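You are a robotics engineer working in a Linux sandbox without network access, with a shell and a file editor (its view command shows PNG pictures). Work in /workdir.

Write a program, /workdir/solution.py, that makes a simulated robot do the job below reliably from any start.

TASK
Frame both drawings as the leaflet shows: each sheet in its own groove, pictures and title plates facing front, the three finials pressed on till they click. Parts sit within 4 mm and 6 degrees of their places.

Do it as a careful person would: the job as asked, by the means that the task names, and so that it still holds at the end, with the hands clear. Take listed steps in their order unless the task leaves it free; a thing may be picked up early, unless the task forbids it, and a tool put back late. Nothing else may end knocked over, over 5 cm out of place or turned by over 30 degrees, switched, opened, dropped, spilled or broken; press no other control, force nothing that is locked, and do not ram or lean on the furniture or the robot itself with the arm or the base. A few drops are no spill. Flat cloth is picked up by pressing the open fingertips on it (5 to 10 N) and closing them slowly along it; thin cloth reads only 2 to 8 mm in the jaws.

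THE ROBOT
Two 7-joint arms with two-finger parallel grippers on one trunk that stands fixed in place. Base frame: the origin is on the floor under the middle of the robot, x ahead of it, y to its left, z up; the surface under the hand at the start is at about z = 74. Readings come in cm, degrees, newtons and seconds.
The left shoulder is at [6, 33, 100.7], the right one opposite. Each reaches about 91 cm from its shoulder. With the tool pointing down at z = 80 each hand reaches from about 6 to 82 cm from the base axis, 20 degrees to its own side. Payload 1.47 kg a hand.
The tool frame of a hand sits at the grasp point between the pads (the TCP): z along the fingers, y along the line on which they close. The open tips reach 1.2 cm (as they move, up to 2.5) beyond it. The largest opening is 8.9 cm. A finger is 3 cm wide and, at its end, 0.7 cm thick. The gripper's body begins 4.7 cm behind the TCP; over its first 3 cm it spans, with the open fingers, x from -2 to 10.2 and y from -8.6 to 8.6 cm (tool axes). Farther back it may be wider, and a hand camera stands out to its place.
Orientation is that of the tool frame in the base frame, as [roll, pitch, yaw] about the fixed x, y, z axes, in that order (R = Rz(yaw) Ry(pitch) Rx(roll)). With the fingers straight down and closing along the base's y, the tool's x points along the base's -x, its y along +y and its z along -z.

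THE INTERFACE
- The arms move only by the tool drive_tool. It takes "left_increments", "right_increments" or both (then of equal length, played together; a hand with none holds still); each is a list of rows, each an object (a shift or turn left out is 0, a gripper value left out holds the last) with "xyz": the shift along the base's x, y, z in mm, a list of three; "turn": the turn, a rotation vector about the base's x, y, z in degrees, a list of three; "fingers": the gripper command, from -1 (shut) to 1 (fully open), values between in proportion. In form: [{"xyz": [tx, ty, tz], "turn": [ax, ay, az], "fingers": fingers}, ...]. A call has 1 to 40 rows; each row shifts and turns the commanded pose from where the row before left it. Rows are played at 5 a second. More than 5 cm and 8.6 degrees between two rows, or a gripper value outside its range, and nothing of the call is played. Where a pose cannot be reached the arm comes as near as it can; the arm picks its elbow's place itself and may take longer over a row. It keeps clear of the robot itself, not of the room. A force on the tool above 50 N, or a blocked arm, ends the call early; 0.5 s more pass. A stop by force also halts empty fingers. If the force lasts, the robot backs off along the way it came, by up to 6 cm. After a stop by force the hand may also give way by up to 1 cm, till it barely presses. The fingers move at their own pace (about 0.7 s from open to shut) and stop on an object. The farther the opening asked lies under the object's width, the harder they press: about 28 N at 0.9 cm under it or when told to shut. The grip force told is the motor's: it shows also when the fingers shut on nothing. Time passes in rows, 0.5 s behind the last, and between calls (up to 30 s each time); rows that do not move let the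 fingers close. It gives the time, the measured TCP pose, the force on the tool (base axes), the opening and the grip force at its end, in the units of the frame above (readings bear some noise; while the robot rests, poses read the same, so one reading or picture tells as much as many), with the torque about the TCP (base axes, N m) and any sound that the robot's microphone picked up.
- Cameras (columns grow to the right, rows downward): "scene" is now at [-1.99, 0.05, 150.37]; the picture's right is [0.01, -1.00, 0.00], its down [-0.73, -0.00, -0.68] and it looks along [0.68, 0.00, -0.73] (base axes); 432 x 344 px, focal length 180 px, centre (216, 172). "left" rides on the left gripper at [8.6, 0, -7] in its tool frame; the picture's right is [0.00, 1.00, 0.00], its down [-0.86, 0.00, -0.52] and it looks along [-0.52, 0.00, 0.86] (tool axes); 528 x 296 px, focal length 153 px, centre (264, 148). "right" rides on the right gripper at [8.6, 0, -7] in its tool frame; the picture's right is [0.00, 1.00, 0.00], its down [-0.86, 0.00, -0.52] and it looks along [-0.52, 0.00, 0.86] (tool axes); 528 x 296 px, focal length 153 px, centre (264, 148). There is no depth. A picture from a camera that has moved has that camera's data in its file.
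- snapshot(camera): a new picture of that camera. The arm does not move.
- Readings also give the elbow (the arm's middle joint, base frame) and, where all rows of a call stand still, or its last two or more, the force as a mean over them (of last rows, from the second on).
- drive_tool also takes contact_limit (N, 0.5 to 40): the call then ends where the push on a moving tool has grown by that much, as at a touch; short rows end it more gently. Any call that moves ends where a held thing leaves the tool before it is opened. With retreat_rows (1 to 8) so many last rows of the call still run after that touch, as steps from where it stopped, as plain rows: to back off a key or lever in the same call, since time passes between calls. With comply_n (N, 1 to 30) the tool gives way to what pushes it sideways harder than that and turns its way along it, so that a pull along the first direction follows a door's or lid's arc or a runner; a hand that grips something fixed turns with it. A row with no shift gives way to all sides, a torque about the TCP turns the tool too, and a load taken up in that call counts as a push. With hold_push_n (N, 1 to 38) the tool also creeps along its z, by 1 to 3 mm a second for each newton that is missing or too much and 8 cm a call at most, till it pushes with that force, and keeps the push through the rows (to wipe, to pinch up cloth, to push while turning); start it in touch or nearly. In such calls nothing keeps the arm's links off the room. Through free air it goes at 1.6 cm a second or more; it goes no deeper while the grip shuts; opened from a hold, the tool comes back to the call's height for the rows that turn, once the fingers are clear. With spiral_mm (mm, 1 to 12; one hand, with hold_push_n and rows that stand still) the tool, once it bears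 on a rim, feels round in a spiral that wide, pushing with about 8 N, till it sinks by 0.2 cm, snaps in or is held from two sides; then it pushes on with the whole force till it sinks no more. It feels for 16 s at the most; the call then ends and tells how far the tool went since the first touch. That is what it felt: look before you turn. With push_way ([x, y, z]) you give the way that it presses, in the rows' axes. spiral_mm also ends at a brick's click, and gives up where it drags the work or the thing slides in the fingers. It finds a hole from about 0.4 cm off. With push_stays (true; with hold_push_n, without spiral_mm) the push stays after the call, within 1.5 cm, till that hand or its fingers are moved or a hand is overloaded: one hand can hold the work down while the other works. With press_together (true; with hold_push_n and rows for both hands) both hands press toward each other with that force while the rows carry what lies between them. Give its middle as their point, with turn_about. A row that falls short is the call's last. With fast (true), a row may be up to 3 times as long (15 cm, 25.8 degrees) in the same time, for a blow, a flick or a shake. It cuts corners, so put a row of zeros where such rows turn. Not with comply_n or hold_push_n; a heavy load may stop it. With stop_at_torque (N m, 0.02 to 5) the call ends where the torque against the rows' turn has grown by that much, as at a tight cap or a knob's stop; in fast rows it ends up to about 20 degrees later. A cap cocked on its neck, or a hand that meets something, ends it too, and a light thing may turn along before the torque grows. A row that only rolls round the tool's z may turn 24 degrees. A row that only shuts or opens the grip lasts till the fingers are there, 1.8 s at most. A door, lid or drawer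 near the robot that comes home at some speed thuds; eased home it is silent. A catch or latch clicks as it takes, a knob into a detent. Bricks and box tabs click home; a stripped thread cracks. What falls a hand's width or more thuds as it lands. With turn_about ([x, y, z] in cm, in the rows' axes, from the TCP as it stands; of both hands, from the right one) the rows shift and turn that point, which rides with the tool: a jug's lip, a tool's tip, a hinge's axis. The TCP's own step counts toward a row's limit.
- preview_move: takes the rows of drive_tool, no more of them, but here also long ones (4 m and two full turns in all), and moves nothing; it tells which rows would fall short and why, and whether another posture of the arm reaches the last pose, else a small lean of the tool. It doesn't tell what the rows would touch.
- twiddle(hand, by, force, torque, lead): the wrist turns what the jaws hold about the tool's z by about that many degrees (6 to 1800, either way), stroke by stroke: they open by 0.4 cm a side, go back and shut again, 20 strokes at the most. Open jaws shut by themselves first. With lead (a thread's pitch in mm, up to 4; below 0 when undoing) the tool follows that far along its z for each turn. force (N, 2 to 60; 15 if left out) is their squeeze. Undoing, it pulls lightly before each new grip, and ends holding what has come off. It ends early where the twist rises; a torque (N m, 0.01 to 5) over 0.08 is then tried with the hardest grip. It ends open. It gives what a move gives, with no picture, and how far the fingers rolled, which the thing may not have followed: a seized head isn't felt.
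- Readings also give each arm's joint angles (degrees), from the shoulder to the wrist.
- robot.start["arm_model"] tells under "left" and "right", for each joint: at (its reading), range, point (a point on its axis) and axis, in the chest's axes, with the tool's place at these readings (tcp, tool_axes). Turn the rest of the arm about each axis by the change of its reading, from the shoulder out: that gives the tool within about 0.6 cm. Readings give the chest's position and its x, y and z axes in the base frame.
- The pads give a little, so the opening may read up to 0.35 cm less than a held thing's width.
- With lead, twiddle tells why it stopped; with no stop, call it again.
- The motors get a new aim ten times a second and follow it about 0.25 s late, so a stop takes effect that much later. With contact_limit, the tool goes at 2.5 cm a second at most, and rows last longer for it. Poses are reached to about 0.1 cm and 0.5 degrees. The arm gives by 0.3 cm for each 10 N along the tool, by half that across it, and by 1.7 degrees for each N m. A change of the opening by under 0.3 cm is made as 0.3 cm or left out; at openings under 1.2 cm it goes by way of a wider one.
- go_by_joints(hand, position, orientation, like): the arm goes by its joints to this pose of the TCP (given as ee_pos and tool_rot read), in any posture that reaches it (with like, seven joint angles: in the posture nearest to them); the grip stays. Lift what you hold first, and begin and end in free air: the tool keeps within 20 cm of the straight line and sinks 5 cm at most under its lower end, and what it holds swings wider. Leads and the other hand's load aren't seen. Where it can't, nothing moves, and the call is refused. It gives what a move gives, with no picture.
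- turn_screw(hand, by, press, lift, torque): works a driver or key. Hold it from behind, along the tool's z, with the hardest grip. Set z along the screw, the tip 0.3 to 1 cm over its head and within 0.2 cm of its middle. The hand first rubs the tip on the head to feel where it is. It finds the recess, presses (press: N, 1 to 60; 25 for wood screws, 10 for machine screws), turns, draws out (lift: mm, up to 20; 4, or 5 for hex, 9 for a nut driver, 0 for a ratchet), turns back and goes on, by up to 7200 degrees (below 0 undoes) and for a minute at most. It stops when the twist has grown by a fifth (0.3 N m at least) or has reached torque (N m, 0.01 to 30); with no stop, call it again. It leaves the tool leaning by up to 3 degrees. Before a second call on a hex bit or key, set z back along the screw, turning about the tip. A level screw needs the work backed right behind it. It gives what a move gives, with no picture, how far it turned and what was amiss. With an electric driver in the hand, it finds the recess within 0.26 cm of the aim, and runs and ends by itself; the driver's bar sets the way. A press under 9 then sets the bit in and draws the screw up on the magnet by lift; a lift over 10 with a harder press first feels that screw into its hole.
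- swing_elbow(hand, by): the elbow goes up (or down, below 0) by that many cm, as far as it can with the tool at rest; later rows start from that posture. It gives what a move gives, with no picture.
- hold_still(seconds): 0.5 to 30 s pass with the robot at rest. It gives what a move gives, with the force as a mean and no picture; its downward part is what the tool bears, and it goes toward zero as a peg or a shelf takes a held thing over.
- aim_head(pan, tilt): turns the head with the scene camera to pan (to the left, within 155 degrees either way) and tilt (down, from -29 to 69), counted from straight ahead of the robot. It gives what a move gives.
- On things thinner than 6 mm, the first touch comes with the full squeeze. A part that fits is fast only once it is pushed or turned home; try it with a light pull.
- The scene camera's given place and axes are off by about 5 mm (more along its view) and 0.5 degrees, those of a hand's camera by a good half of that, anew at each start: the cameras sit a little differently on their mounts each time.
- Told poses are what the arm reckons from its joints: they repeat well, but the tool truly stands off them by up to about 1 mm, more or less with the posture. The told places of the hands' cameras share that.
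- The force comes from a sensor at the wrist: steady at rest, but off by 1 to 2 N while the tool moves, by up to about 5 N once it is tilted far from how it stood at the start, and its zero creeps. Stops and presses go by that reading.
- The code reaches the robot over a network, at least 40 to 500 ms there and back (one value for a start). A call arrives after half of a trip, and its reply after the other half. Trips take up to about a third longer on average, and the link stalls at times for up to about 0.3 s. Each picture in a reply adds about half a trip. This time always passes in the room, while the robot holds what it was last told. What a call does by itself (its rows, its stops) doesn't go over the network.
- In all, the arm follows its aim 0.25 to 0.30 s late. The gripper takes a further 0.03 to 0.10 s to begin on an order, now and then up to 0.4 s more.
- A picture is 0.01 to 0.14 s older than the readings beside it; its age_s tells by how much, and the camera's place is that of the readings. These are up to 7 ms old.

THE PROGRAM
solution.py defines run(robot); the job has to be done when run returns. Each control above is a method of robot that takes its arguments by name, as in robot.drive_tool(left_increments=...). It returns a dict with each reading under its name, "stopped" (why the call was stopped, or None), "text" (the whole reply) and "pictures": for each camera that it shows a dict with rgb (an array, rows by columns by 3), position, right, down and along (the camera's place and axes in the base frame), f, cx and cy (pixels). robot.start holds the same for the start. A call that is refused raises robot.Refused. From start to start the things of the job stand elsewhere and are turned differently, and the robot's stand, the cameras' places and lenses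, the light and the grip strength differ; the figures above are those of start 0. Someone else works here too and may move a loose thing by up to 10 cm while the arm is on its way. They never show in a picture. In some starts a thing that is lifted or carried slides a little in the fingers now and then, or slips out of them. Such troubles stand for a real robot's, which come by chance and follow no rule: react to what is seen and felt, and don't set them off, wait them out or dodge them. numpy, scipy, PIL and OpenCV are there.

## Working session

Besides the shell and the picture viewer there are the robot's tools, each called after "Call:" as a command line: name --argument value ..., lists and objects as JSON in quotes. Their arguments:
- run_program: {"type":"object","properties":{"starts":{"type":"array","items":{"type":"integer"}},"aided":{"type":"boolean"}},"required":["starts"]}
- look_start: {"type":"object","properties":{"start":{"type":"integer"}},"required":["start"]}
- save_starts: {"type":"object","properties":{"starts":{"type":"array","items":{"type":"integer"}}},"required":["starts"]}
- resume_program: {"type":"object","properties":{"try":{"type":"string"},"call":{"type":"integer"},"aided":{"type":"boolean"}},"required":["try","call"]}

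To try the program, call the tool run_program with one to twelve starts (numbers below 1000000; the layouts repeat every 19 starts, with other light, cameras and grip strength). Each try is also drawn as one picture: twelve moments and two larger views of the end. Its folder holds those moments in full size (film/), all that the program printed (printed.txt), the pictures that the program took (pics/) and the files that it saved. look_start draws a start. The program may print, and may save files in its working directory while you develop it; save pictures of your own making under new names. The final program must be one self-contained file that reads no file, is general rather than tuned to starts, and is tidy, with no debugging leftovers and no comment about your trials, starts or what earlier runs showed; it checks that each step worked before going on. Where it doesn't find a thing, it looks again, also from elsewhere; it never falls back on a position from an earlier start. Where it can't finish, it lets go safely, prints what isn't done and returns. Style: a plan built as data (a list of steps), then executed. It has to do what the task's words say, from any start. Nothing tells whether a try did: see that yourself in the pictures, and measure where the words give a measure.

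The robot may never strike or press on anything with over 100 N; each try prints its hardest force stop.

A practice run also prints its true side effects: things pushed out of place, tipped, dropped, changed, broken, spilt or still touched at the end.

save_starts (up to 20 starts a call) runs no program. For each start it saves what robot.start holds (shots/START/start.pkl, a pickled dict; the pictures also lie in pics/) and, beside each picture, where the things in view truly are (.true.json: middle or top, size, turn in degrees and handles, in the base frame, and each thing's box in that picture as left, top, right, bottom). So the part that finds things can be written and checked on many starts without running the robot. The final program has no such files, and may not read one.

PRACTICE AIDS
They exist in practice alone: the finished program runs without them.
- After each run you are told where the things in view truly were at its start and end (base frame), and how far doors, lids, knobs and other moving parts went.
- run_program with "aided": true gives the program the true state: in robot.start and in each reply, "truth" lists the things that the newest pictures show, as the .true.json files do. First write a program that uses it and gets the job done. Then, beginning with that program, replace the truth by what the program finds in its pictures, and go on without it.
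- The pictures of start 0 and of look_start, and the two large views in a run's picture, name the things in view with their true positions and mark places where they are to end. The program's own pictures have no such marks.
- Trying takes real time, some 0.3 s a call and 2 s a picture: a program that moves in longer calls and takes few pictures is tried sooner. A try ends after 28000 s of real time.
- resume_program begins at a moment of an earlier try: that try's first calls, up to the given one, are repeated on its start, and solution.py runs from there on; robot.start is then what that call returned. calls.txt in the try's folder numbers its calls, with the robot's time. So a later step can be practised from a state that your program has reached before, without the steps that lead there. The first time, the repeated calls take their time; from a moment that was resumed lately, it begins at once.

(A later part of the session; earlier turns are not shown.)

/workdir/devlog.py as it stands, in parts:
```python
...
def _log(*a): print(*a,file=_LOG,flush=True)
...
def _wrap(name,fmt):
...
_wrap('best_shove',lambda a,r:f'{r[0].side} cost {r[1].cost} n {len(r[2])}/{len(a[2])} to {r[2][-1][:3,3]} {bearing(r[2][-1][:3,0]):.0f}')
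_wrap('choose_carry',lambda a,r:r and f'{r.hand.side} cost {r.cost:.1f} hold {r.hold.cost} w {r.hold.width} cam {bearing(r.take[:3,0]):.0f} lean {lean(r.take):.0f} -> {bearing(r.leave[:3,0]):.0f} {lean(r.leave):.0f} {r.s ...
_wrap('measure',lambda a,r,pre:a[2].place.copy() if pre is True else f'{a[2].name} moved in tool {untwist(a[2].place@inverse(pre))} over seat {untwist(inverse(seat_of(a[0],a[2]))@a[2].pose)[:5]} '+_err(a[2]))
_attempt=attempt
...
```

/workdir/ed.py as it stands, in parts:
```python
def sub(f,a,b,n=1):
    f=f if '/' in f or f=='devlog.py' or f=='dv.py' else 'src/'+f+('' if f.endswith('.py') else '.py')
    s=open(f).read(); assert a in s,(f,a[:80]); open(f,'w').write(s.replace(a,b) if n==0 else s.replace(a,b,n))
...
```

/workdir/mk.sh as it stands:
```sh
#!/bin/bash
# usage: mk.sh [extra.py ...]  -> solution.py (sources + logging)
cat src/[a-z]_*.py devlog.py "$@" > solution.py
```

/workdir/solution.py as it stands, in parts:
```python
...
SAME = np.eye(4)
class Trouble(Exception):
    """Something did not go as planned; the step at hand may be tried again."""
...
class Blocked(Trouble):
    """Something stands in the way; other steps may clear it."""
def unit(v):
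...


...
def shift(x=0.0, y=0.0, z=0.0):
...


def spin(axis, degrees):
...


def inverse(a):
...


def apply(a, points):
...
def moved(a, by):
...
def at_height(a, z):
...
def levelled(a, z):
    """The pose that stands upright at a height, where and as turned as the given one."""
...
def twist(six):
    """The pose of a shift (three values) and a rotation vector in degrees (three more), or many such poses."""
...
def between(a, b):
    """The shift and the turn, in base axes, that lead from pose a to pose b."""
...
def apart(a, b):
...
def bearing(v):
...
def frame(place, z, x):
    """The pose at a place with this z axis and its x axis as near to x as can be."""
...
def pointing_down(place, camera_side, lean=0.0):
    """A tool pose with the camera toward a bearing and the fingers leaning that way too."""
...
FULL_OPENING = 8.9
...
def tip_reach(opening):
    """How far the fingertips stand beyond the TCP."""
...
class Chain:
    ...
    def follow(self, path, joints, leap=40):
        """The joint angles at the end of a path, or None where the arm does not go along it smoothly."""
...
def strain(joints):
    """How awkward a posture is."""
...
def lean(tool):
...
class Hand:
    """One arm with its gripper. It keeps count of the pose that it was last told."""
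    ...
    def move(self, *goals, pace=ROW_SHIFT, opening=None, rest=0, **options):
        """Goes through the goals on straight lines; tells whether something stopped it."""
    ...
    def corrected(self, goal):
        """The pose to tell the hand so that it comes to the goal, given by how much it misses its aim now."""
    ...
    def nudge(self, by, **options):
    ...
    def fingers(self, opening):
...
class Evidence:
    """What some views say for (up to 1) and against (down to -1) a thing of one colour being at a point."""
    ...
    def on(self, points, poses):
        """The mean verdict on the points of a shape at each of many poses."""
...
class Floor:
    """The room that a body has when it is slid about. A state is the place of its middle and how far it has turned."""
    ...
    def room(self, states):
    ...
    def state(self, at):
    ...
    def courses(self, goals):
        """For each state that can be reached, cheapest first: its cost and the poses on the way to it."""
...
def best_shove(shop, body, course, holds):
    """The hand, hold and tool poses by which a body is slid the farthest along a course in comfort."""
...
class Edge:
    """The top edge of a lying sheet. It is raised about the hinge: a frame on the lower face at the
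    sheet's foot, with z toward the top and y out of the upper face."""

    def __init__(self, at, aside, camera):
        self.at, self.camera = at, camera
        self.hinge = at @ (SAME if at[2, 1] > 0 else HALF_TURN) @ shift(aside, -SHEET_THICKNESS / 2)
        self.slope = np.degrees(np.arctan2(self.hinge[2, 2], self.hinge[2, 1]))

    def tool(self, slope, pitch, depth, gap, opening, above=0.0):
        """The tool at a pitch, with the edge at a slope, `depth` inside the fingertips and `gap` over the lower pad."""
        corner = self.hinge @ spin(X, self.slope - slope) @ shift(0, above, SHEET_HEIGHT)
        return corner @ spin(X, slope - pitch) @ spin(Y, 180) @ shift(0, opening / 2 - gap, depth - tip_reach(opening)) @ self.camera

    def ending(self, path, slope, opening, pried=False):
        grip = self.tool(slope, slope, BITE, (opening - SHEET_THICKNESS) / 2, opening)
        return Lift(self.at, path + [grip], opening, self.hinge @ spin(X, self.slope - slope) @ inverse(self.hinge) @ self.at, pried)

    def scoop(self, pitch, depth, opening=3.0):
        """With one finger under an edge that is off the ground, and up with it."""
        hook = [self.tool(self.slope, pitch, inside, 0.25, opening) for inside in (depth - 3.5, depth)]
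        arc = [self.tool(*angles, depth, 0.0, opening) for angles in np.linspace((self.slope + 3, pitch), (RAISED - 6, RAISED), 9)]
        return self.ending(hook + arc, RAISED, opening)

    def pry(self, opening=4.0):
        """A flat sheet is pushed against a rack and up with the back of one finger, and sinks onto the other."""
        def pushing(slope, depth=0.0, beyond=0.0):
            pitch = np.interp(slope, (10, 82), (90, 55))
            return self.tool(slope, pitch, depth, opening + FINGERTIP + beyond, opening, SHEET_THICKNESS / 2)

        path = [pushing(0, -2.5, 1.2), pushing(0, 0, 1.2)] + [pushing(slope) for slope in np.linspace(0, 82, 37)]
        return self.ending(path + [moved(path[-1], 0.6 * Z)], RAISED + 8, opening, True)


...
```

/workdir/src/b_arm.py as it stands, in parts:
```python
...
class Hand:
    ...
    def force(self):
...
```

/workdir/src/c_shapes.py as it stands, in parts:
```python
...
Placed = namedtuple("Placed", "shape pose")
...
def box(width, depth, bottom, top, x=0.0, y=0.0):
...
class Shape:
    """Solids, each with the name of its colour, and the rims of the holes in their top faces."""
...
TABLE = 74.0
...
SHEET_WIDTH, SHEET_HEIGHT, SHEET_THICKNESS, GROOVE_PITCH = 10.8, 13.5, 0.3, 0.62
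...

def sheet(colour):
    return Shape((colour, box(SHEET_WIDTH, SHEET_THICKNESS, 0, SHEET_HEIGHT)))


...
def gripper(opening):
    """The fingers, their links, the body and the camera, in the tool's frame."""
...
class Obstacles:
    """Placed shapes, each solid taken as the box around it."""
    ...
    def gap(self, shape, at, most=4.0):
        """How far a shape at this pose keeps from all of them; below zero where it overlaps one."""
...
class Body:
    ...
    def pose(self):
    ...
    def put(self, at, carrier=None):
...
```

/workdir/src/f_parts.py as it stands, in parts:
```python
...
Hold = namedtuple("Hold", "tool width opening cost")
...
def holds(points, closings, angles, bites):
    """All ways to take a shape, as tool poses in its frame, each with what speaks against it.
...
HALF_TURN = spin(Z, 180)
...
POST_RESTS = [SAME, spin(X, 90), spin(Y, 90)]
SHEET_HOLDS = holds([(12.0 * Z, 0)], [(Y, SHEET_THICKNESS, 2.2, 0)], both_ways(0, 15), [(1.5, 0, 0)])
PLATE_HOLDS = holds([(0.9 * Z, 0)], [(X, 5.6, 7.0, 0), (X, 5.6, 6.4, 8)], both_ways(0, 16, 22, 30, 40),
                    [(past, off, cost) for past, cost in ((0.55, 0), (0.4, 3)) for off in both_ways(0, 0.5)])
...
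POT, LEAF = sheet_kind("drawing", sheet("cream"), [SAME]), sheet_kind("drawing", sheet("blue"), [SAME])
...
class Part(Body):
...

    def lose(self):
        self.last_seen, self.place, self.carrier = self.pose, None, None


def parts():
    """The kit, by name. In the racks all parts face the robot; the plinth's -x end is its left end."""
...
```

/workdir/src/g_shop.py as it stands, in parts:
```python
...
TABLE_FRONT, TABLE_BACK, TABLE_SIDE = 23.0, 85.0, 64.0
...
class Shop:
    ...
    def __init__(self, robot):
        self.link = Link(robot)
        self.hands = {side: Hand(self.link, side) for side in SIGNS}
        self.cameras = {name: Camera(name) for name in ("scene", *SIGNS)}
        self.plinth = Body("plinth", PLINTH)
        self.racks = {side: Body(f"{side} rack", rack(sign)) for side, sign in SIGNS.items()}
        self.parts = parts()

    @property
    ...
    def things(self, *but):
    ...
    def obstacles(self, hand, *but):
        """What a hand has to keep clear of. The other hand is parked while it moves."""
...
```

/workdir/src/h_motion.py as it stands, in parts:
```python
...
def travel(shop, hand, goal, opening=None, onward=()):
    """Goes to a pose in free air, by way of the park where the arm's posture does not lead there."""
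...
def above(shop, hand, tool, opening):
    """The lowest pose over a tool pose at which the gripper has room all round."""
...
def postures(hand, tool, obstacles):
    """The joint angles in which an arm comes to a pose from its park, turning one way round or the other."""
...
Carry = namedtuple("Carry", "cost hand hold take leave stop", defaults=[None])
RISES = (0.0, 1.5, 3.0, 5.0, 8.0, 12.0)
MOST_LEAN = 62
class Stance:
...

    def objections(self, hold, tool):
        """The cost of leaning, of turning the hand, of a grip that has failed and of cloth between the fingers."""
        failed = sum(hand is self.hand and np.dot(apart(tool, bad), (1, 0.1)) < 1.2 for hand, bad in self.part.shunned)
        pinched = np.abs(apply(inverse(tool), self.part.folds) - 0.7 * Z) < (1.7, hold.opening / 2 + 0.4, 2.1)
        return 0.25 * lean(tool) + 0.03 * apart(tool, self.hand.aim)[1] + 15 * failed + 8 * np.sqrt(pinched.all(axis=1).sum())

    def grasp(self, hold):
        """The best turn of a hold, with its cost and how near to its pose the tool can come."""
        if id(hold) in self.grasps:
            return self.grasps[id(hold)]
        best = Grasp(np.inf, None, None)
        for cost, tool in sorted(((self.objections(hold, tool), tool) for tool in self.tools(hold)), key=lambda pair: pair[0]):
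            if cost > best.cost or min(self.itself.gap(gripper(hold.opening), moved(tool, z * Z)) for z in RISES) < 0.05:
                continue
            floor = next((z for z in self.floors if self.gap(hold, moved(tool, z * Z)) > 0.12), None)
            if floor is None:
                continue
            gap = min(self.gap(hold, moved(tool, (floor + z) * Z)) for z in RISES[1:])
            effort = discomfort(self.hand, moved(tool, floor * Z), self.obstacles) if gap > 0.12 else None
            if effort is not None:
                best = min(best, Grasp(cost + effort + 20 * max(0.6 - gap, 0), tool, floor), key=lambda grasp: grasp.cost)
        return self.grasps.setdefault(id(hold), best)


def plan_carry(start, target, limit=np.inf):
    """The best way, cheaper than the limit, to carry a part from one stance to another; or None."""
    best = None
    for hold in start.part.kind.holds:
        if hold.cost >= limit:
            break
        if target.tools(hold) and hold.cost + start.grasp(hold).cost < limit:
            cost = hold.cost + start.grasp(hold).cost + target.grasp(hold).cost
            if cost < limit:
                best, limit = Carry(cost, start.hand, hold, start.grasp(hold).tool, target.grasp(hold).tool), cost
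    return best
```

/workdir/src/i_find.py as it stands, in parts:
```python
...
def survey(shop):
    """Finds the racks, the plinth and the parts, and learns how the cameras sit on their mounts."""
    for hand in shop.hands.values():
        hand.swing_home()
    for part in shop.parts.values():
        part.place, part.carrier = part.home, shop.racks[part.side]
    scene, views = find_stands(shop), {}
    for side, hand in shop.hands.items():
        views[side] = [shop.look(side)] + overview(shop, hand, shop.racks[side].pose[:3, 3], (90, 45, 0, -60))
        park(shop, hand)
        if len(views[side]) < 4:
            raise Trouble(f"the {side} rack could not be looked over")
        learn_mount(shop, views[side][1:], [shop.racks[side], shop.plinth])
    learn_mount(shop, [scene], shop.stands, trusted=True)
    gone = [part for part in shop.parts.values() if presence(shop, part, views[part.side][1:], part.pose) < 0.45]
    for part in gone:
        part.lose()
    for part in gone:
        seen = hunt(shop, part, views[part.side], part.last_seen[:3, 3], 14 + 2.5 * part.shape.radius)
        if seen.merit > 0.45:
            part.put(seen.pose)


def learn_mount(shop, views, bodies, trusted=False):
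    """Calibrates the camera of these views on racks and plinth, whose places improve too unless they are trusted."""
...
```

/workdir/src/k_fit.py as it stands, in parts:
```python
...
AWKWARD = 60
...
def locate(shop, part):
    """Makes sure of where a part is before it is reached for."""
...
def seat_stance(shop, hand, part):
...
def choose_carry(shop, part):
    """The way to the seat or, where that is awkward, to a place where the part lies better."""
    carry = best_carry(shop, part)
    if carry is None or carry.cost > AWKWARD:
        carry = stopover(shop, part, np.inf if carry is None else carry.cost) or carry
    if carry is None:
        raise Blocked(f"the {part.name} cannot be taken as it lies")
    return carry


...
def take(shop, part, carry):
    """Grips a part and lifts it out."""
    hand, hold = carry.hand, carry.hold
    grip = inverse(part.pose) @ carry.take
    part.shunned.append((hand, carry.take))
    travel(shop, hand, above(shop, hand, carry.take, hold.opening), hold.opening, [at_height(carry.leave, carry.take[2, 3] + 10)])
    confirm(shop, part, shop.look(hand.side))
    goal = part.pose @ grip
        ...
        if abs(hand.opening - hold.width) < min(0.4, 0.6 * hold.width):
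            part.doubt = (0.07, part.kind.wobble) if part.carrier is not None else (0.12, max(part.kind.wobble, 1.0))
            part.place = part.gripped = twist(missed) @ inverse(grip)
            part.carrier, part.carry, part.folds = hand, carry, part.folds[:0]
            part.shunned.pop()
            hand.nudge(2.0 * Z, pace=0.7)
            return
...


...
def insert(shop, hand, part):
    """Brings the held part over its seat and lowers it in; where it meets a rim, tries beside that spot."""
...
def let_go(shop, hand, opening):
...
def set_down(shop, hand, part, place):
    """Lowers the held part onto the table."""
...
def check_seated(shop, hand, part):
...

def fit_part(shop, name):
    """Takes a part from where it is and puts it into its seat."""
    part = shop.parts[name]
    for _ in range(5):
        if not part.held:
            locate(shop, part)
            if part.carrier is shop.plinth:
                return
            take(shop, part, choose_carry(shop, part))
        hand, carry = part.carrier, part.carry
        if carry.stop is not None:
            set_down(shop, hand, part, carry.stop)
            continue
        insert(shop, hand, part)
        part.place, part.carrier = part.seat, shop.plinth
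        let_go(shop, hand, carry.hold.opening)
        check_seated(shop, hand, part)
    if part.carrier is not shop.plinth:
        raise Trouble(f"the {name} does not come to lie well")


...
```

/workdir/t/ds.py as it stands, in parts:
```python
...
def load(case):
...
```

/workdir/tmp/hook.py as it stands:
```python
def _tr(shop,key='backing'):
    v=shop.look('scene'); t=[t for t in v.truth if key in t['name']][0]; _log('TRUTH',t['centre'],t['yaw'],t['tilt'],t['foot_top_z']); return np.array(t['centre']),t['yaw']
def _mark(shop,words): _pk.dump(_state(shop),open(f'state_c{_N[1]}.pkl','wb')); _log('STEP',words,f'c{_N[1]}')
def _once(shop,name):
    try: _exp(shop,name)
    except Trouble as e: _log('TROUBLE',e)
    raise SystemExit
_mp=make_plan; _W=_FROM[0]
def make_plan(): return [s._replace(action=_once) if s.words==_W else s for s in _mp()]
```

```bash
cd /workdir && cat > src/l_sheets.py <<'E'


# ---------------------------------------------------------------------------- picking up a sheet that has fallen

FINGERTIP, BITE, RAISED, STAND_OFF = 0.7, 1.5, 62.0, 2.5

# path: tool poses from free air to the grip; push: the way to press while the sheet is pried up, else None
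Lift = namedtuple("Lift", "path opening hold push")


class Edge:
    """The top edge of a lying sheet. It is raised about the hinge: a frame on the lower face at the
    sheet's foot, with z toward the top and y out of the upper face."""

    def __init__(self, at, aside, camera):
        self.at, self.camera = at, camera
        self.hinge = at @ (SAME if at[2, 1] > 0 else HALF_TURN) @ shift(aside, -SHEET_THICKNESS / 2)
        self.slope = np.degrees(np.arctan2(self.hinge[2, 2], self.hinge[2, 1]))

    def tool(self, slope, pitch, depth, gap, opening, above=0.0):
        """The tool at a pitch, with the edge at a slope, `depth` inside the fingertips and `gap` over the lower pad."""
        corner = self.hinge @ spin(X, self.slope - slope) @ shift(0, above, SHEET_HEIGHT)
        return corner @ spin(X, slope - pitch) @ spin(Y, 180) @ shift(0, opening / 2 - gap, depth - tip_reach(opening)) @ self.camera

    def ending(self, path, slope, opening, push=None):
        grip = self.tool(slope, slope, BITE, (opening - SHEET_THICKNESS) / 2, opening)
        raised = self.hinge @ spin(X, self.slope - slope) @ inverse(self.hinge) @ self.at
        return Lift(path + [grip], opening, Hold(inverse(raised) @ grip, SHEET_THICKNESS, 2.2, 0), push)

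    def scoop(self, pitch, depth, opening=3.0):
        """With one finger under an edge that is off the ground, and up with it."""
        hook = [self.tool(self.slope, pitch, inside, 0.25, opening) for inside in (depth - 3.5, depth)]
        arc = [self.tool(*angles, depth, 0.0, opening) for angles in np.linspace((self.slope + 3, pitch), (RAISED - 6, RAISED), 9)]
        return self.ending(hook + arc, RAISED, opening)

    def pry(self, away, opening=4.0):
        """A flat sheet is pushed against a rack and up with the back of one finger, and sinks onto the other."""
        def pushing(slope, depth=0.0, beyond=0.0):
            pitch = np.interp(slope, (10, 82), (90, 55))
            return self.tool(slope, pitch, depth, opening + FINGERTIP + beyond, opening, SHEET_THICKNESS / 2)

        path = [pushing(0, depth, away + 1.2) for depth in (-2.5, 0)] + [pushing(slope) for slope in np.linspace(0, 82, 35)]
        return self.ending(path + [moved(path[-1], 0.6 * Z)], RAISED + 8, opening, -unit(self.hinge[:3, 2] + 0.8 * Z))


def rack_sides(shop):
    """The poses of a sheet that lies on the table with its foot against the middle of a side of a rack."""
    return [levelled(rack.pose, TABLE + SHEET_THICKNESS / 2) @ spin(Z, 90 * quarter) @ frame(rack.shape.high[quarter % 2] * X, X, Y)
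            for rack in shop.racks.values() for quarter in range(4)]


def facing_like(at, other):
    return at if at[2, 1] * other[2, 1] > 0 else at @ HALF_TURN


def lies_flat(part, at):
    return apply(at, part.shape.corners)[:, 2].max() < TABLE + 0.9


def lifts(shop, part, lying):
    """The ways to raise a sheet that lies at a pose, each with what speaks against it."""
    for at, camera in itertools.product(ways_up(part, lying), (SAME, HALF_TURN)):
        if lies_flat(part, at):
            for side in rack_sides(shop):
                along, _, away = apply(inverse(side) @ at, SHEET_HEIGHT * Z) - SHEET_HEIGHT * Z
                if abs(along) < 9.5 and -0.5 < away < 2 * STAND_OFF and at[:3, 2] @ side[:3, 2] > 0.98:
                    yield 0, Edge(facing_like(side @ shift(along), at), 0, camera).pry(away)
        elif at[2, 2] > -0.05 and abs(at[2, 0]) < 0.2:
            for aside, pitch, depth in itertools.product(both_ways(0, 2.5), (55, 45, 35), (1.2, 0.8)):
                yield 3 * abs(aside) + 0.2 * (55 - pitch) + 15 * (1.2 - depth), Edge(at, aside, camera).scoop(pitch, depth)


def effort_along(hand, lift, obstacles):
    """What speaks against the path of a lift; infinite where the gripper has no room or the arm fails."""
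    marks = lift.path[:2] + lift.path[2:-1:len(lift.path) // 8] + lift.path[-1:]
    gaps = []
    for tool in marks + [moved(marks[0], z * Z) for z in RISES[1:]]:
        gaps.append(obstacles.gap(gripper(lift.opening), tool))
        if gaps[-1] < 0.1 or lean(tool) > MOST_LEAN:
            return np.inf
    ends = [(joints, hand.chain.follow(marks, joints)) for joints in postures(hand, marks[0], obstacles)]
    return min((max(strain(first), strain(last)) for first, last in ends if last is not None), default=np.inf) + 3 / np.mean(gaps)


def best_lift(shop, part, lying):
    """The cost, the hand's carry and the lift by which a sheet that lies at a pose best gets to its seat."""
    best = (np.inf, None, None)
    for hand in shop.hands.values():
        seat = seat_stance(shop, hand, part)
        for cost, lift in sorted(lifts(shop, part, lying), key=lambda pair: pair[0]):
            if cost < best[0]:
                cost += seat.failures(lift.path[-1]) + effort_along(hand, lift, seat.obstacles)
            if cost < best[0] and cost + seat.grasp(lift.hold).cost < best[0]:
                grasp = seat.grasp(lift.hold)
                best = (cost + grasp.cost, Carry(cost, hand, lift.hold, lift.path[-1], grasp.tool), lift)
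    return best


def push_to_rack(hand, path):
    """Skims the table and pushes the sheet till it stops; returns by how much that is off the planned place."""
    hand.move(hand.corrected(moved(path[1], -0.6 * Z)), pace=0.2, contact_limit=1.5)
    hand.nudge(0.12 * Z, rest=1)
    way = unit(between(path[1], path[2])[0])
    stopped = hand.move(hand.corrected(at_height(moved(path[2], 1.0 * way), hand.pose[2, 3])), pace=0.25, contact_limit=4)
    return between(path[2], hand.pose)[0] if stopped else None


def raise_sheet(shop, part, carry, lift):
    """Raises the top edge of a lying sheet and grips it."""
    hand, path = carry.hand, lift.path
    part.shunned.append((hand, path[-1]))
    travel(shop, hand, above(shop, hand, moved(path[0], -3 * Z), lift.opening), lift.opening, path[1::8] + path[-1:])
    hand.move(path[0], rest=1)
    if lift.push is None:
        raised = not hand.move(*map(hand.corrected, path[1:]), pace=0.8, contact_limit=6)
    else:
        error = push_to_rack(hand, path)
        raised = error is not None and np.linalg.norm(error) < 0.8
        if raised:
            path = [moved(tool, error) for tool in path]
            hand.aim = path[2]
            hand.move(*path[2:-2], hold_push_n=5, push_way=lift.push.tolist())
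            hand.aim = hand.pose
            hand.move(path[-2], pace=0.3, rest=3)
            hand.move(path[-1], pace=0.8, contact_limit=6)
    if raised:
        hand.fingers(0)
        if abs(hand.opening - SHEET_THICKNESS) < 0.18:
            part.take_up(carry, inverse(carry.hold.tool), (0.3, 2.5))
            part.gripped = shift(z=-0.4) @ part.place
            hand.nudge(2.0 * Z, pace=0.7)
            return
    hand.move(above(shop, hand, hand.aim, lift.opening))
    raise Trouble(f"the {part.name} could not be raised")


def course_to_rack(shop, part, floor):
    """The way over the table to where a flat sheet is best pried up."""
    goals = [floor.state(facing_like(side @ shift(along, 0, STAND_OFF), at) @ inverse(at) @ part.pose)
             for side in rack_sides(shop) for along in both_ways(0, 4, 7) for at in ways_up(part, part.pose)]
    best = (np.inf, None)
    for cost, course in floor.courses([goal for goal in goals if floor.room(goal) > 1.0]):
        if 0.3 * cost > best[0]:
            break
        best = min(best, (0.3 * cost + best_lift(shop, part, course[-1])[0], course), key=lambda pair: pair[0])
    return best[1]


def course_off(shop, part, floor):
    """The straight way on which a sheet comes clear of what it rests on."""
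    others, best = Obstacles(shop.things(part)), (-np.inf, None)
    least = min(others.gap(part.shape, part.pose), 0) - 0.2
    for way in map(heading, range(0, 360, 15)):
        course = [moved(part.pose, step * way) for step in range(25)]
        course = list(itertools.takewhile(lambda at: others.gap(part.shape, at) > least, course))
        for steps in range(4, len(course)):
            merit = min(floor.room(floor.state(course[steps])), 3.0) - 0.1 * steps
            best = max(best, (merit, course[:steps + 1]), key=lambda pair: pair[0])
    return best[1]


def pressing_holds(part, way):
    """Ways to press the corners of the open fingertips on one end of a sheet; the low or the rear end is best."""
    result = []
    for end, camera in itertools.product((-1, 1), (SAME, HALF_TURN)):
        out = end * (SHEET_HEIGHT / 2 - 0.5) * part.pose[:3, 2]
        tool = pointing_down(part.middle + out + SHEET_THICKNESS / 2 * Z, bearing(out), 8) @ shift(1.5, 0, -tip_reach(FULL_OPENING))
        result.append(Hold(inverse(part.pose) @ tool @ camera, FULL_OPENING, FULL_OPENING, 40 + 6 * out[2] + 0.3 * out @ way))
    return result


def drag(shop, part):
    """Slides a sheet under the fingertips: off what it rests on, or else to a rack."""
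    floor = Floor(part, shop.things(part) + shop.cloth, TABLE_FRONT + 1)
    course = (course_to_rack if lies_flat(part, part.pose) else course_off)(shop, part, floor)
    if course is None:
        raise Blocked(f"the {part.name} cannot be moved as it lies")
    hand, hold, course = best_shove(shop, part, course, pressing_holds(part, unit(between(course[0], course[-1])[0])))
    tools = [at @ hold.tool for at in course]
    travel(shop, hand, above(shop, hand, tools[0], FULL_OPENING), FULL_OPENING, tools[::4])
    hand.move(hand.corrected(moved(tools[0], -1.0 * Z)), pace=0.3, contact_limit=1.5)
    with contextlib.suppress(Slipped):
        hand.move(*[at_height(tool, hand.aim[2, 3]) for tool in tools[:1] * 3 + tools], pace=0.8, hold_push_n=5, push_way=[0, 0, -1])
        hand.aim = hand.pose
        hand.nudge(1.5 * Z)
    part.put(course[-1])
    hand.move(above(shop, hand, hand.aim, FULL_OPENING))


def recover_sheet(shop, part):
    """Raises a lying sheet, or slides it to where that can be done."""
    cost, carry, lift = best_lift(shop, part, part.pose)
    if cost < AWKWARD:
        raise_sheet(shop, part, carry, lift)
    else:
        drag(shop, part)
E
./py - <<'E'
from ed import *
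sub('src/f_parts.py','''    def lose(self):
        self.last_seen, self.place, self.carrier = self.pose, None, None
''','''    def take_up(self, carry, place, doubt):
        """Notes that it is gripped, with how far its place in the fingers may be off sideways and in its turn."""
        self.carrier, self.carry, self.place, self.gripped, self.doubt = carry.hand, carry, place, place, doubt
        self.folds = self.folds[:0]
        self.shunned.pop()

    def lose(self):
        self.last_seen, self.place, self.carrier = self.pose, None, None


def ways_up(part, at):
    """The poses that a sheet may be taken to have; a plain one has no top."""
    return [at] if part.kind in (POT, LEAF) else [at, at @ shift(z=SHEET_HEIGHT) @ spin(Y, 180)]
''')
sub('src/f_parts.py','''SHEET_HOLDS = holds([(12.0 * Z, 0)], [(Y, SHEET_THICKNESS, 2.2, 0)], both_ways(0, 15), [(1.5, 0, 0)])
''','''SHEET_CLOSINGS = [(Y, SHEET_THICKNESS, 2.2, 0), (Y, SHEET_THICKNESS, 4.4, 10)]
SHEET_HOLDS = (holds([(12.0 * Z, 0)], SHEET_CLOSINGS, both_ways(0, 15), [(1.5, 0, 0)])
               + holds([((4.0, 0, 12.1), 20)], SHEET_CLOSINGS, (40,), [(1.5, 0, 0)])
               + holds([((-4.0, 0, 12.1), 20)], SHEET_CLOSINGS, (-40,), [(1.5, 0, 0)]))
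''')
sub('src/h_motion.py','''        if hold.cost >= limit:
            break
        if target.tools(hold) and hold.cost''','''        if hold.cost < limit and target.tools(hold) and hold.cost''')
sub('src/h_motion.py','''    def objections(self, hold, tool):
        """The cost of leaning, of turning the hand, of a grip that has failed and of cloth between the fingers."""
        failed = sum(hand is self.hand and np.dot(apart(tool, bad), (1, 0.1)) < 1.2 for hand, bad in self.part.shunned)
''','''    def failures(self, tool):
        """The cost of a grip that has failed before."""
        return 15 * sum(hand is self.hand and np.dot(apart(tool, bad), (1, 0.1)) < 1.2 for hand, bad in self.part.shunned)

    def objections(self, hold, tool):
        """The cost of leaning, of turning the hand, of a grip that has failed and of cloth between the fingers."""
''')
sub('src/h_motion.py','+ 15 * failed +','+ self.failures(tool) +')
sub('src/h_motion.py','''        if id(hold) in self.grasps:
            return self.grasps[id(hold)]
''','''        key = (hold.tool.tobytes(), hold.opening)
        if key in self.grasps:
            return self.grasps[key]
''')
sub('src/h_motion.py','self.grasps.setdefault(id(hold), best)','self.grasps.setdefault(key, best)')
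sub('src/k_fit.py','''            part.doubt = (0.07, part.kind.wobble) if part.carrier is not None else (0.12, max(part.kind.wobble, 1.0))
            part.place = part.gripped = twist(missed) @ inverse(grip)
            part.carrier, part.carry, part.folds = hand, carry, part.folds[:0]
            part.shunned.pop()
''','''            doubt = (0.07, part.kind.wobble) if part.carrier is not None else (0.12, max(part.kind.wobble, 1.0))
            part.take_up(carry, twist(missed) @ inverse(grip), doubt)
''')
sub('src/k_fit.py','''def fit_part(shop, name):
    """Takes a part from where it is and puts it into its seat."""
    part = shop.parts[name]
    for _ in range(5):
        if not part.held:
            locate(shop, part)
            if part.carrier is shop.plinth:
                return
            take(shop, part, choose_carry(shop, part))
        hand, carry = part.carrier, part.carry
        if carry.stop is not None:
            set_down(shop, hand, part, carry.stop)
            continue
        insert(shop, hand, part)
        part.place, part.carrier = part.seat, shop.plinth
        let_go(shop, hand, carry.hold.opening)
        check_seated(shop, hand, part)
    if part.carrier is not shop.plinth:
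        raise Trouble(f"the {name} does not come to lie well")
''','''def deliver(shop, hand, part):
    """Takes the held part to its seat, or to the place where it is to be taken anew."""
    if part.carry.stop is not None:
        set_down(shop, hand, part, part.carry.stop)
    else:
        insert(shop, hand, part)
        part.place, part.carrier = part.seat, shop.plinth
        let_go(shop, hand, part.carry.hold.opening)
        check_seated(shop, hand, part)


def fit_part(shop, name):
    """Takes a part from where it is and puts it into its seat."""
    part = shop.parts[name]
    for _ in range(7):
        if not part.held:
            locate(shop, part)
            if part.carrier is shop.plinth:
                return
            carry = choose_carry(shop, part)
            if carry is not None:
                take(shop, part, carry)
            elif part.kind.holds is SHEET_HOLDS and part.carrier is None:
                recover_sheet(shop, part)
            else:
                raise Blocked(f"the {name} cannot be taken as it lies")
        if part.held:
            deliver(shop, part.carrier, part)
    if part.carrier is not shop.plinth:
        raise Trouble(f"the {name} does not come to lie well")
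''')
sub('src/k_fit.py','''    if carry is None:
        raise Blocked(f"the {part.name} cannot be taken as it lies")
    return carry''','''    return carry''')
sub('src/k_fit.py','to a place where the part lies better."""','to a place where the part lies better; or None."""')
sub('src/g_shop.py','''        self.parts = parts()
''','''        self.parts, self.cloth = parts(), []
''')
sub('src/i_find.py','''    learn_mount(shop, [scene], shop.stands, trusted=True)
''','''    learn_mount(shop, [scene], shop.stands, trusted=True)
    spots = shop.spots(2.0) + Z
    blue = Evidence([scene] + views["left"] + views["right"], "cloth", shop.things()).at(spots) > 0.6
    shop.cloth = [Placed(TUFT, pose(spot)) for spot in spots[blue]]
''')
sub('src/c_shapes.py','''

def sheet(colour):''','''TUFT = Shape(("cloth", box(3, 3, -1, 1)))


def sheet(colour):''')
sub('src/f_parts.py','part.kind in (POT, LEAF)','part.kind.name == "drawing"')
sub('devlog.py',"_wrap('measure'","""_wrap('best_lift',lambda a,r:f'{apply(a[2],a[1].shape.middle)} {r[0]:.1f} '+(f'{r[1].hand.side} pry {r[2].push is not None} lean {lean(r[2].path[1]):.0f}' if r[1] else ''))
_wrap('drag',lambda a,r:f'{a[1].middle} {bearing(a[1].pose[:3,2]):.0f}')
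_wrap('measure'""")
sub('devlog.py',"_wrap('choose_carry',lambda a,r:r and","_wrap('choose_carry',lambda a,r:r is not None and")
E
cat > tmp/x2.py <<'E'
def _exp(shop,name):
    fit_part(shop,name)
_ptr=push_to_rack
def push_to_rack(hand,path):
    e=_ptr(hand,path); _log('ERROR',e); _tr(_S[0]); return e
_mv=Hand.move
def _move(self,*g,**k):
    r=_mv(self,*g,**k)
    if 'hold_push_n' in k or k.get('rest')==3: _tr(_S[0])
    return r
Hand.move=_move
E
./mk.sh tmp/extra.py tmp/x2.py tmp/hook.py; python3 -m pyflakes solution.py 2>/dev/null | head
```

```text
(no output)
```

Call:
resume_program --try "030_start26" --call 126 --aided true

```text
start 26: the program ran to its end; ended at 325 s after 26 calls; force stops 0; side effects: none; picture: runs/033_start26/film.png
truly, at the start (base frame, cm): frame plinth middle [57.2, -3.0, 75.2], turned -26.0 degrees; end post middle [64.0, 24.0, 82.9], turned -90.0 degrees; middle post middle [64.0, 18.2, 82.9], turned -90.0 degrees; end post middle [63.3, -31.7, 82.9], turned 87.0 degrees; glazing pane middle [60.5, 34.0, 81.1], turned -90.0 degrees; window mount middle [55.8, 34.0, 81.2], turned -90.0 degrees; pot study middle [51.5, 34.0, 81.1], turned -90.0 degrees; backing board middle [65.0, 34.0, 81.1], turned -90.0 degrees; gold title plate middle [51.5, 24.0, 76.4], turned -90.0 degrees; glazing pane middle [59.2, -41.5, 81.1], turned -93.0 degrees; window mount middle [54.6, -41.2, 81.2], turned -93.0 degrees; leaf study middle [50.3, -41.0, 81.1], turned -93.0 degrees; backing board middle [63.7, -41.7, 81.1], turned -93.0 degrees; silver title plate middle [50.8, -31.0, 76.4], turned -93.0 degrees; top rail middle [61.6, -25.7, 77.2], turned -3.0 degrees; finial middle [57.0, 24.0, 77.3], turned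 -90.0 degrees
truly, at the end (base frame, cm): frame plinth middle [51.3, -3.8, 75.2], turned -89.0 degrees; end post middle [52.5, 8.4, 83.5], turned -89.0 degrees; end post middle [53.0, -16.0, 83.5], turned 91.0 degrees; glazing pane middle [60.5, 34.0, 81.1], turned -90.0 degrees; window mount middle [55.8, 34.0, 81.2], turned -90.0 degrees; pot study middle [51.5, 34.0, 81.1], turned -90.0 degrees; backing board middle [41.5, 23.9, 74.1], turned 90.0 degrees; gold title plate middle [51.5, 24.0, 76.4], turned -90.0 degrees; window mount middle [54.6, -41.2, 81.2], turned -93.0 degrees; leaf study middle [50.3, -41.0, 81.1], turned -93.0 degrees; backing board middle [63.7, -41.7, 81.1], turned -93.0 degrees; finial middle [57.0, 24.0, 77.3], turned -90.0 degrees; finial middle [57.0, 18.2, 77.3], turned -90.0 degrees; left frame board middle [62.0, 28.0, 75.2], turned -90.0 degrees; blue drape middle [61.5, 56.3, 75.8], its own corners [[58.1, 57.6, 74.1], [51.6, 50.3, 75.9], [67.4, 55.1, 74.1], [63.5, 64.7, 74.1]], 28% lying open
calls 152 views 6 cpu 4
```

```bash
cd /workdir && cat runs/033_start26/log.txt | grep -v -E " view |best_way|go_by" | cut -c1-140 | head -70
```

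```text
STEP fit the left backing c126
   c127 t256.1 drive l n7 [39.38, 18.29, 84.84] F [-0.3, -0.1, 0.0] op 8.84  
   c129 t260.2 drive l n15 [44.01, 27.48, 87.53] F [-0.7, -0.5, 0.4] op 8.84  
 inspect left backing True err [0.09 0.04 0.02] yaw 179.9 tilt 90 [0.5s]
 choose_carry False [0.0s]
 best_lift [36.69 23.24 74.12] inf  [0.0s]
 best_lift [38.87 23.79 74.12] 7.8 right pry True lean 0 [0.1s]
 best_lift [38.88 20.79 74.12] 7.0 right pry True lean 0 [0.1s]
 best_lift [38.85 27.79 74.12] 8.7 right pry True lean 0 [0.1s]
 best_lift [38.99 24.12 74.12] 7.8 right pry True lean 0 [0.1s]
 best_lift [39.   21.12 74.12] 7.1 right pry True lean 0 [0.1s]
 best_lift [38.84 31.79 74.12] 10.6 right pry True lean 0 [0.1s]
 best_lift [38.97 28.12 74.12] 8.7 right pry True lean 0 [0.1s]
 best_lift [38.82 34.79 74.12] 24.9 left pry True lean 0 [0.1s]
 best_lift [38.96 32.12 74.12] 12.0 right pry True lean 0 [0.1s]
 best_lift [38.99 24.12 74.12] 7.8 right pry True lean 0 [0.1s]
 best_lift [39.   21.12 74.12] 7.1 right pry True lean 0 [0.1s]
 best_lift [38.95 35.12 74.12] 25.0 left pry True lean 0 [0.1s]
 best_lift [38.97 28.12 74.12] 8.7 right pry True lean 0 [0.1s]
 best_lift [38.96 32.12 74.12] 12.0 right pry True lean 0 [0.1s]
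 best_shove right cost 40.6823619215464 n 7/7 to [45.62 23.82 74.13] -90 [0.1s]
   c131 t265.1 drive l n10 [33.87, 41.88, 109.86] F [-0.3, -0.2, 0.4] op 8.84  
   c132 t270.6 drive r n24 [34.41, 15.99, 78.66] F [-0.2, -0.9, 0.0] op 8.84  
   c133 t273.8 drive r n14 [34.37, 15.96, 75.8] F [-0.1, -0.8, 0.9] op 8.84 stopped in row 13 (right hand): the force on  
   c134 t278.9 drive r n22 [31.38, 23.68, 75.76] F [-1.3, -2.6, 6.0] op 8.88  
TRUTH [39.1, 23.9, 74.1] 91.0 90 [74.0, 74.3]
   c136 t280.0 drive r n1 [31.34, 23.67, 77.0] F [-0.2, -0.7, 0.2] op 8.84  
   c137 t280.9 drive r n1 [31.27, 23.55, 79.82] F [-0.9, -1.2, -0.3] op 8.84  
 drag [38.87 23.79 74.12] -180 [2.0s]
   c138 t285.9 drive r n21 [34.02, -42.1, 109.81] F [-0.1, -0.5, 0.1] op 8.84  
   c140 t290.8 drive l n15 [44.44, 23.65, 84.62] F [-0.3, -0.3, 0.1] op 8.84  
   c142 t294.9 drive l n15 [38.8, 17.96, 84.63] F [-0.3, -0.1, 0.2] op 8.84  
 inspect left backing True err [0.12 0.05 0.05] yaw -179.8 tilt 90 [0.5s]
 choose_carry False [0.0s]
 best_lift [39.22 23.95 74.15] 7.7 right pry True lean 0 [0.1s]
   c144 t300.6 drive l n25 [34.4, 39.81, 107.66] F [-0.3, -0.3, 0.1] op 8.84  
   c146 t313.1 drive r n27 [28.45, 23.77, 78.98] F [-0.3, -0.8, -0.1] op 3.96  
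   c147 t314.1 drive r n2 [28.45, 23.76, 79.0] F [-0.3, -0.9, 0.1] op 3.96  
   c148 t317.8 drive r n16 [28.62, 23.73, 76.48] F [0.0, -1.0, 0.5] op 4.0 stopped in row 15 (right hand): the force on  
   c149 t318.9 drive r n2 [28.6, 23.75, 76.61] F [-0.8, -0.9, -0.1] op 3.96  
   c150 t323.2 drive r n18 [33.01, 23.76, 76.75] F [-0.8, -1.5, 2.7] op 4.0  
ERROR None
TRUTH [41.5, 23.9, 74.1] 90.0 90 [74.0, 74.3]
   c152 t324.4 drive r n1 [32.95, 23.77, 79.68] F [-0.2, -0.6, 0.3] op 3.96  
TROUBLE the left backing could not be raised
```

```bash
cd /workdir && python3 - <<'E'
import pickle
st=pickle.load(open('/workdir/runs/033_start26/v006.pkl','rb'))['state']
open('/workdir/tmp/extra.py','w').write(f'_FROM[:]=["fit the left backing",{pickle.dumps(st)!r}]; _N[1]=152\n')
E
cat > tmp/x2.py <<'E'
def _exp(shop,name):
    hand=shop.hands['right']; hand.aim=hand.pose; part=shop.parts[name]
    side=rack_sides(shop)[2]; at=facing_like(side@shift(4.05),part.pose); _log(at[:3,3])
    L=[Edge(at,0,c).pry(0.0) for c in (SAME,HALF_TURN)]; lift=min(L,key=lambda l:apart(l.path[0],hand.aim)[1]); path=lift.path
    hand.move(hand.corrected(path[0]),rest=1)
    hand.move(hand.corrected(moved(path[1], -0.6 * Z)), pace=0.2, contact_limit=1.5)
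    hand.nudge(-0.03*Z,rest=1)
    hand.nudge(0.9*X,pace=0.3,rest=1)
    for i in range(9):
        hand.nudge(0.08*X,rest=2)
        if hand.force[0]<-5: break
    err=between(path[2],hand.pose)[0]; _log('ERR',err); path=[moved(t,err) for t in path]; hand.aim=path[2]
    for a,b in ((2,6),(6,12),(12,20),(20,28),(28,len(path)-2)):
        hand.move(*path[a:b],rest=1); _tr(shop)
E
./mk.sh tmp/extra.py tmp/x2.py tmp/hook.py
```

```text
(no output)
```

Call:
resume_program --try "033_start26" --call 152 --aided true

```text
start 26: the program ran to its end; ended at 356 s after 23 calls; force stops 0; side effects: fr back0 is still touched; picture: runs/034_start26/film.png
truly, at the start (base frame, cm): frame plinth middle [57.2, -3.0, 75.2], turned -26.0 degrees; end post middle [64.0, 24.0, 82.9], turned -90.0 degrees; middle post middle [64.0, 18.2, 82.9], turned -90.0 degrees; end post middle [63.3, -31.7, 82.9], turned 87.0 degrees; glazing pane middle [60.5, 34.0, 81.1], turned -90.0 degrees; window mount middle [55.8, 34.0, 81.2], turned -90.0 degrees; pot study middle [51.5, 34.0, 81.1], turned -90.0 degrees; backing board middle [65.0, 34.0, 81.1], turned -90.0 degrees; gold title plate middle [51.5, 24.0, 76.4], turned -90.0 degrees; glazing pane middle [59.2, -41.5, 81.1], turned -93.0 degrees; window mount middle [54.6, -41.2, 81.2], turned -93.0 degrees; leaf study middle [50.3, -41.0, 81.1], turned -93.0 degrees; backing board middle [63.7, -41.7, 81.1], turned -93.0 degrees; silver title plate middle [50.8, -31.0, 76.4], turned -93.0 degrees; top rail middle [61.6, -25.7, 77.2], turned -3.0 degrees; finial middle [57.0, 24.0, 77.3], turned -90.0 degrees
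truly, at the end (base frame, cm): frame plinth middle [51.3, -3.8, 75.2], turned -89.0 degrees; end post middle [52.5, 8.4, 83.5], turned -89.0 degrees; middle post middle [52.7, -3.8, 83.5], turned -89.0 degrees; end post middle [53.0, -16.0, 83.5], turned 91.0 degrees; glazing pane middle [60.5, 34.0, 81.1], turned -90.0 degrees; window mount middle [55.9, 34.0, 81.2], turned -90.0 degrees; pot study middle [51.5, 34.0, 81.1], turned -90.0 degrees; backing board middle [47.5, 23.9, 80.7], turned 90.0 degrees; gold title plate middle [51.5, 24.0, 76.4], turned -90.0 degrees; top rail middle [61.6, -25.7, 77.2], turned -3.0 degrees; finial middle [57.0, 24.0, 77.3], turned -90.0 degrees; finial middle [57.0, 18.2, 77.3], turned -90.0 degrees; left frame board middle [62.0, 28.0, 75.2], turned -90.0 degrees; blue drape middle [61.5, 56.3, 75.8], its own corners [[58.1, 57.6, 74.1], [51.6, 50.3, 75.9], [67.4, 55.1, 74.1], [63.5, 64.7, 74.1]], 28% lying open
calls 175 views 5 cpu 1
```

```bash
cd /workdir && cat runs/034_start26/log.txt | grep -v -E " view |best_way|go_by" | cut -c1-110 | head -40
```

```text
STEP fit the left backing c152
[48.18 23.94 74.15]
   c153 t325.5 drive r n2 [30.77, 23.85, 79.01] F [-0.3, -0.6, 0.4] op 3.96  
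   c154 t329.2 drive r n16 [30.83, 23.89, 76.49] F [0.0, -0.8, 0.7] op 4.0 stopped in row 15 (right hand): the
   c155 t330.3 drive r n2 [30.83, 23.89, 76.5] F [-0.1, -0.7, 0.5] op 4.0  
   c156 t331.8 drive r n4 [31.69, 23.87, 76.47] F [-0.3, -1.4, 1.9] op 3.96  
   c157 t333.1 drive r n3 [31.78, 23.88, 76.47] F [-0.4, -0.6, 0.5] op 3.96  
   c158 t334.4 drive r n3 [31.89, 23.89, 76.5] F [-0.1, -0.7, 0.3] op 3.96  
   c159 t335.6 drive r n3 [31.88, 23.9, 76.5] F [-0.2, -0.6, 0.2] op 3.96  
   c160 t336.9 drive r n3 [31.94, 23.91, 76.51] F [-1.6, -0.6, 0.4] op 3.96  
   c161 t338.2 drive r n3 [32.02, 23.91, 76.5] F [-2.2, -0.6, 0.5] op 3.96  
   c162 t339.4 drive r n3 [32.12, 23.89, 76.5] F [-2.3, -0.7, 0.3] op 3.96  
   c163 t340.7 drive r n3 [32.16, 23.88, 76.5] F [-2.3, -0.7, 0.2] op 3.96  
   c164 t342.0 drive r n3 [32.26, 23.89, 76.5] F [-2.5, -0.7, 0.1] op 3.96  
   c165 t343.2 drive r n3 [32.35, 23.91, 76.49] F [-2.5, -0.8, 0.2] op 4.0  
ERR [ 0.37  0.03 -0.08]
   c166 t344.9 drive r n5 [32.52, 23.87, 78.16] F [-2.0, -0.8, 0.1] op 4.0  
TRUTH [41.5, 23.9, 75.0] 90.0 82 [74.0, 76.1]
   c168 t347.2 drive r n7 [33.15, 23.84, 81.19] F [-2.0, 0.3, 0.7] op 4.0  
TRUTH [41.9, 23.9, 76.7] 90.0 68 [74.0, 79.3]
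   c170 t349.9 drive r n9 [35.2, 23.85, 84.51] F [-1.7, -0.6, 1.3] op 4.0  
TRUTH [43.0, 23.9, 78.5] 90.0 49 [74.0, 83.0]
   c172 t352.6 drive r n9 [38.6, 23.88, 87.01] F [-2.1, -0.6, 2.6] op 4.04  
TRUTH [44.8, 23.9, 80.0] 90.0 29 [74.0, 85.9]
   c174 t355.5 drive r n10 [43.28, 23.91, 87.96] F [-0.4, 0.1, 2.6] op 4.0  
TRUTH [47.5, 23.9, 80.7] 90.0 5 [74.0, 87.5]
```

```bash
cd /workdir && ./py - <<'E'
from ed import *
f='src/l_sheets.py'
s=open(f).read(); a=s.index('def push_to_rack'); b=s.index('def course_to_rack')
s=s[:a]+'''def raise_sheet(shop, part, carry, lift):
    """Raises the top edge of a lying sheet and grips it."""
    hand, path = carry.hand, lift.path
    part.shunned.append((hand, path[-1]))
    travel(shop, hand, above(shop, hand, moved(path[0], -3 * Z), lift.opening), lift.opening, path[1::8] + path[-1:])
    hand.move(path[0], rest=1)
    if lift.pried:
        hand.move(hand.corrected(moved(path[1], -0.6 * Z)), pace=0.2, contact_limit=1.5)
        error = between(path[1], hand.pose)[0] * Z + FINGER_GIVE * unit(between(path[1], path[2])[0])
        path = [moved(tool, error) for tool in path]
    told = [*map(hand.corrected, path)]
    blocked = hand.move(*told[1:3], pace=0.4, contact_limit=8) or hand.move(*told[3:-1], pace=1.0, rest=3, contact_limit=12)
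    if not blocked:
        hand.move(told[-1], pace=0.8, contact_limit=6)
        hand.fingers(0)
        if abs(hand.opening - SHEET_THICKNESS) < 0.18:
            part.take_up(carry, inverse(carry.hold.tool), (0.3, 2.5))
            part.gripped = shift(z=-0.4) @ part.place
            hand.nudge(2.0 * Z, pace=0.7)
            return
    hand.move(above(shop, hand, hand.aim, lift.opening), opening=lift.opening, pace=0.7)
    raise Trouble(f"the {part.name} could not be raised")


'''+s[b:]
open(f,'w').write(s)
sub(f,'FINGERTIP, BITE, RAISED, STAND_OFF = 0.7, 1.5, 62.0, 2.5','FINGERTIP, FINGER_GIVE, BITE, RAISED, STAND_OFF = 0.7, 0.35, 1.5, 62.0, 2.5')
sub(f,'; push: the way to press while the sheet is pried up, else None','')
sub(f,'"path opening hold push"','"path opening hold pried"')
sub(f,'opening, push=None)','opening, pried=False)')
sub(f,'2.2, 0), push)','2.2, 0), pried)')
sub(f,'opening, -unit(self.hinge[:3, 2] + 0.8 * Z))','opening, True)')
sub(f,'np.linspace(0, 82, 35)','np.linspace(0, 80, 33)')
sub(f,'(10, 82), (90, 55)','(10, 80), (90, 55)')
sub('devlog.py','r[2].push is not None','r[2].pried')
E
cat > tmp/x2.py <<'E'
def _exp(shop,name):
    shop.hands['right'].aim=shop.hands['right'].pose
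    fit_part(shop,name)
_mv=Hand.move
def _move(self,*g,**k):
    r=_mv(self,*g,**k)
    if k.get('pace')==0.8 or k.get('rest')==3: _tr(_S[0])
    return r
Hand.move=_move
E
./mk.sh tmp/extra.py tmp/x2.py tmp/hook.py
```

```text
(no output)
```

Call:
resume_program --try "033_start26" --call 152 --aided true

```text
start 26: the program ran to its end; ended at 402 s after 32 calls; force stops 0; side effects: none; picture: runs/035_start26/film.png
truly, at the start (base frame, cm): frame plinth middle [57.2, -3.0, 75.2], turned -26.0 degrees; end post middle [64.0, 24.0, 82.9], turned -90.0 degrees; middle post middle [64.0, 18.2, 82.9], turned -90.0 degrees; end post middle [63.3, -31.7, 82.9], turned 87.0 degrees; glazing pane middle [60.5, 34.0, 81.1], turned -90.0 degrees; window mount middle [55.8, 34.0, 81.2], turned -90.0 degrees; pot study middle [51.5, 34.0, 81.1], turned -90.0 degrees; backing board middle [65.0, 34.0, 81.1], turned -90.0 degrees; gold title plate middle [51.5, 24.0, 76.4], turned -90.0 degrees; glazing pane middle [59.2, -41.5, 81.1], turned -93.0 degrees; window mount middle [54.6, -41.2, 81.2], turned -93.0 degrees; leaf study middle [50.3, -41.0, 81.1], turned -93.0 degrees; backing board middle [63.7, -41.7, 81.1], turned -93.0 degrees; silver title plate middle [50.8, -31.0, 76.4], turned -93.0 degrees; top rail middle [61.6, -25.7, 77.2], turned -3.0 degrees; finial middle [57.0, 24.0, 77.3], turned -90.0 degrees
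truly, at the end (base frame, cm): frame plinth middle [51.3, -3.8, 75.2], turned -89.0 degrees; end post middle [52.5, 8.4, 83.5], turned -89.0 degrees; middle post middle [52.7, -3.8, 83.5], turned -89.0 degrees; end post middle [53.0, -16.0, 83.5], turned 91.0 degrees; glazing pane middle [60.6, 34.0, 81.1], turned -90.0 degrees; window mount middle [55.9, 34.0, 81.2], turned -90.0 degrees; pot study middle [51.6, 34.0, 81.1], turned -90.0 degrees; backing board middle [53.5, 2.3, 83.2], turned 91.0 degrees; gold title plate middle [51.6, 24.0, 76.4], turned -90.0 degrees; glazing pane middle [59.2, -41.5, 81.1], turned -93.0 degrees; window mount middle [54.6, -41.2, 81.2], turned -93.0 degrees; leaf study middle [50.3, -41.0, 81.1], turned -93.0 degrees; backing board middle [63.7, -41.7, 81.1], turned -93.0 degrees; silver title plate middle [50.8, -31.0, 76.4], turned -93.0 degrees; top rail middle [61.6, -25.7, 77.2], turned -3.0 degrees; finial middle [57.1, 24.0, 77.3], turned -90.0 degrees
calls 184 views 9 cpu 2
```

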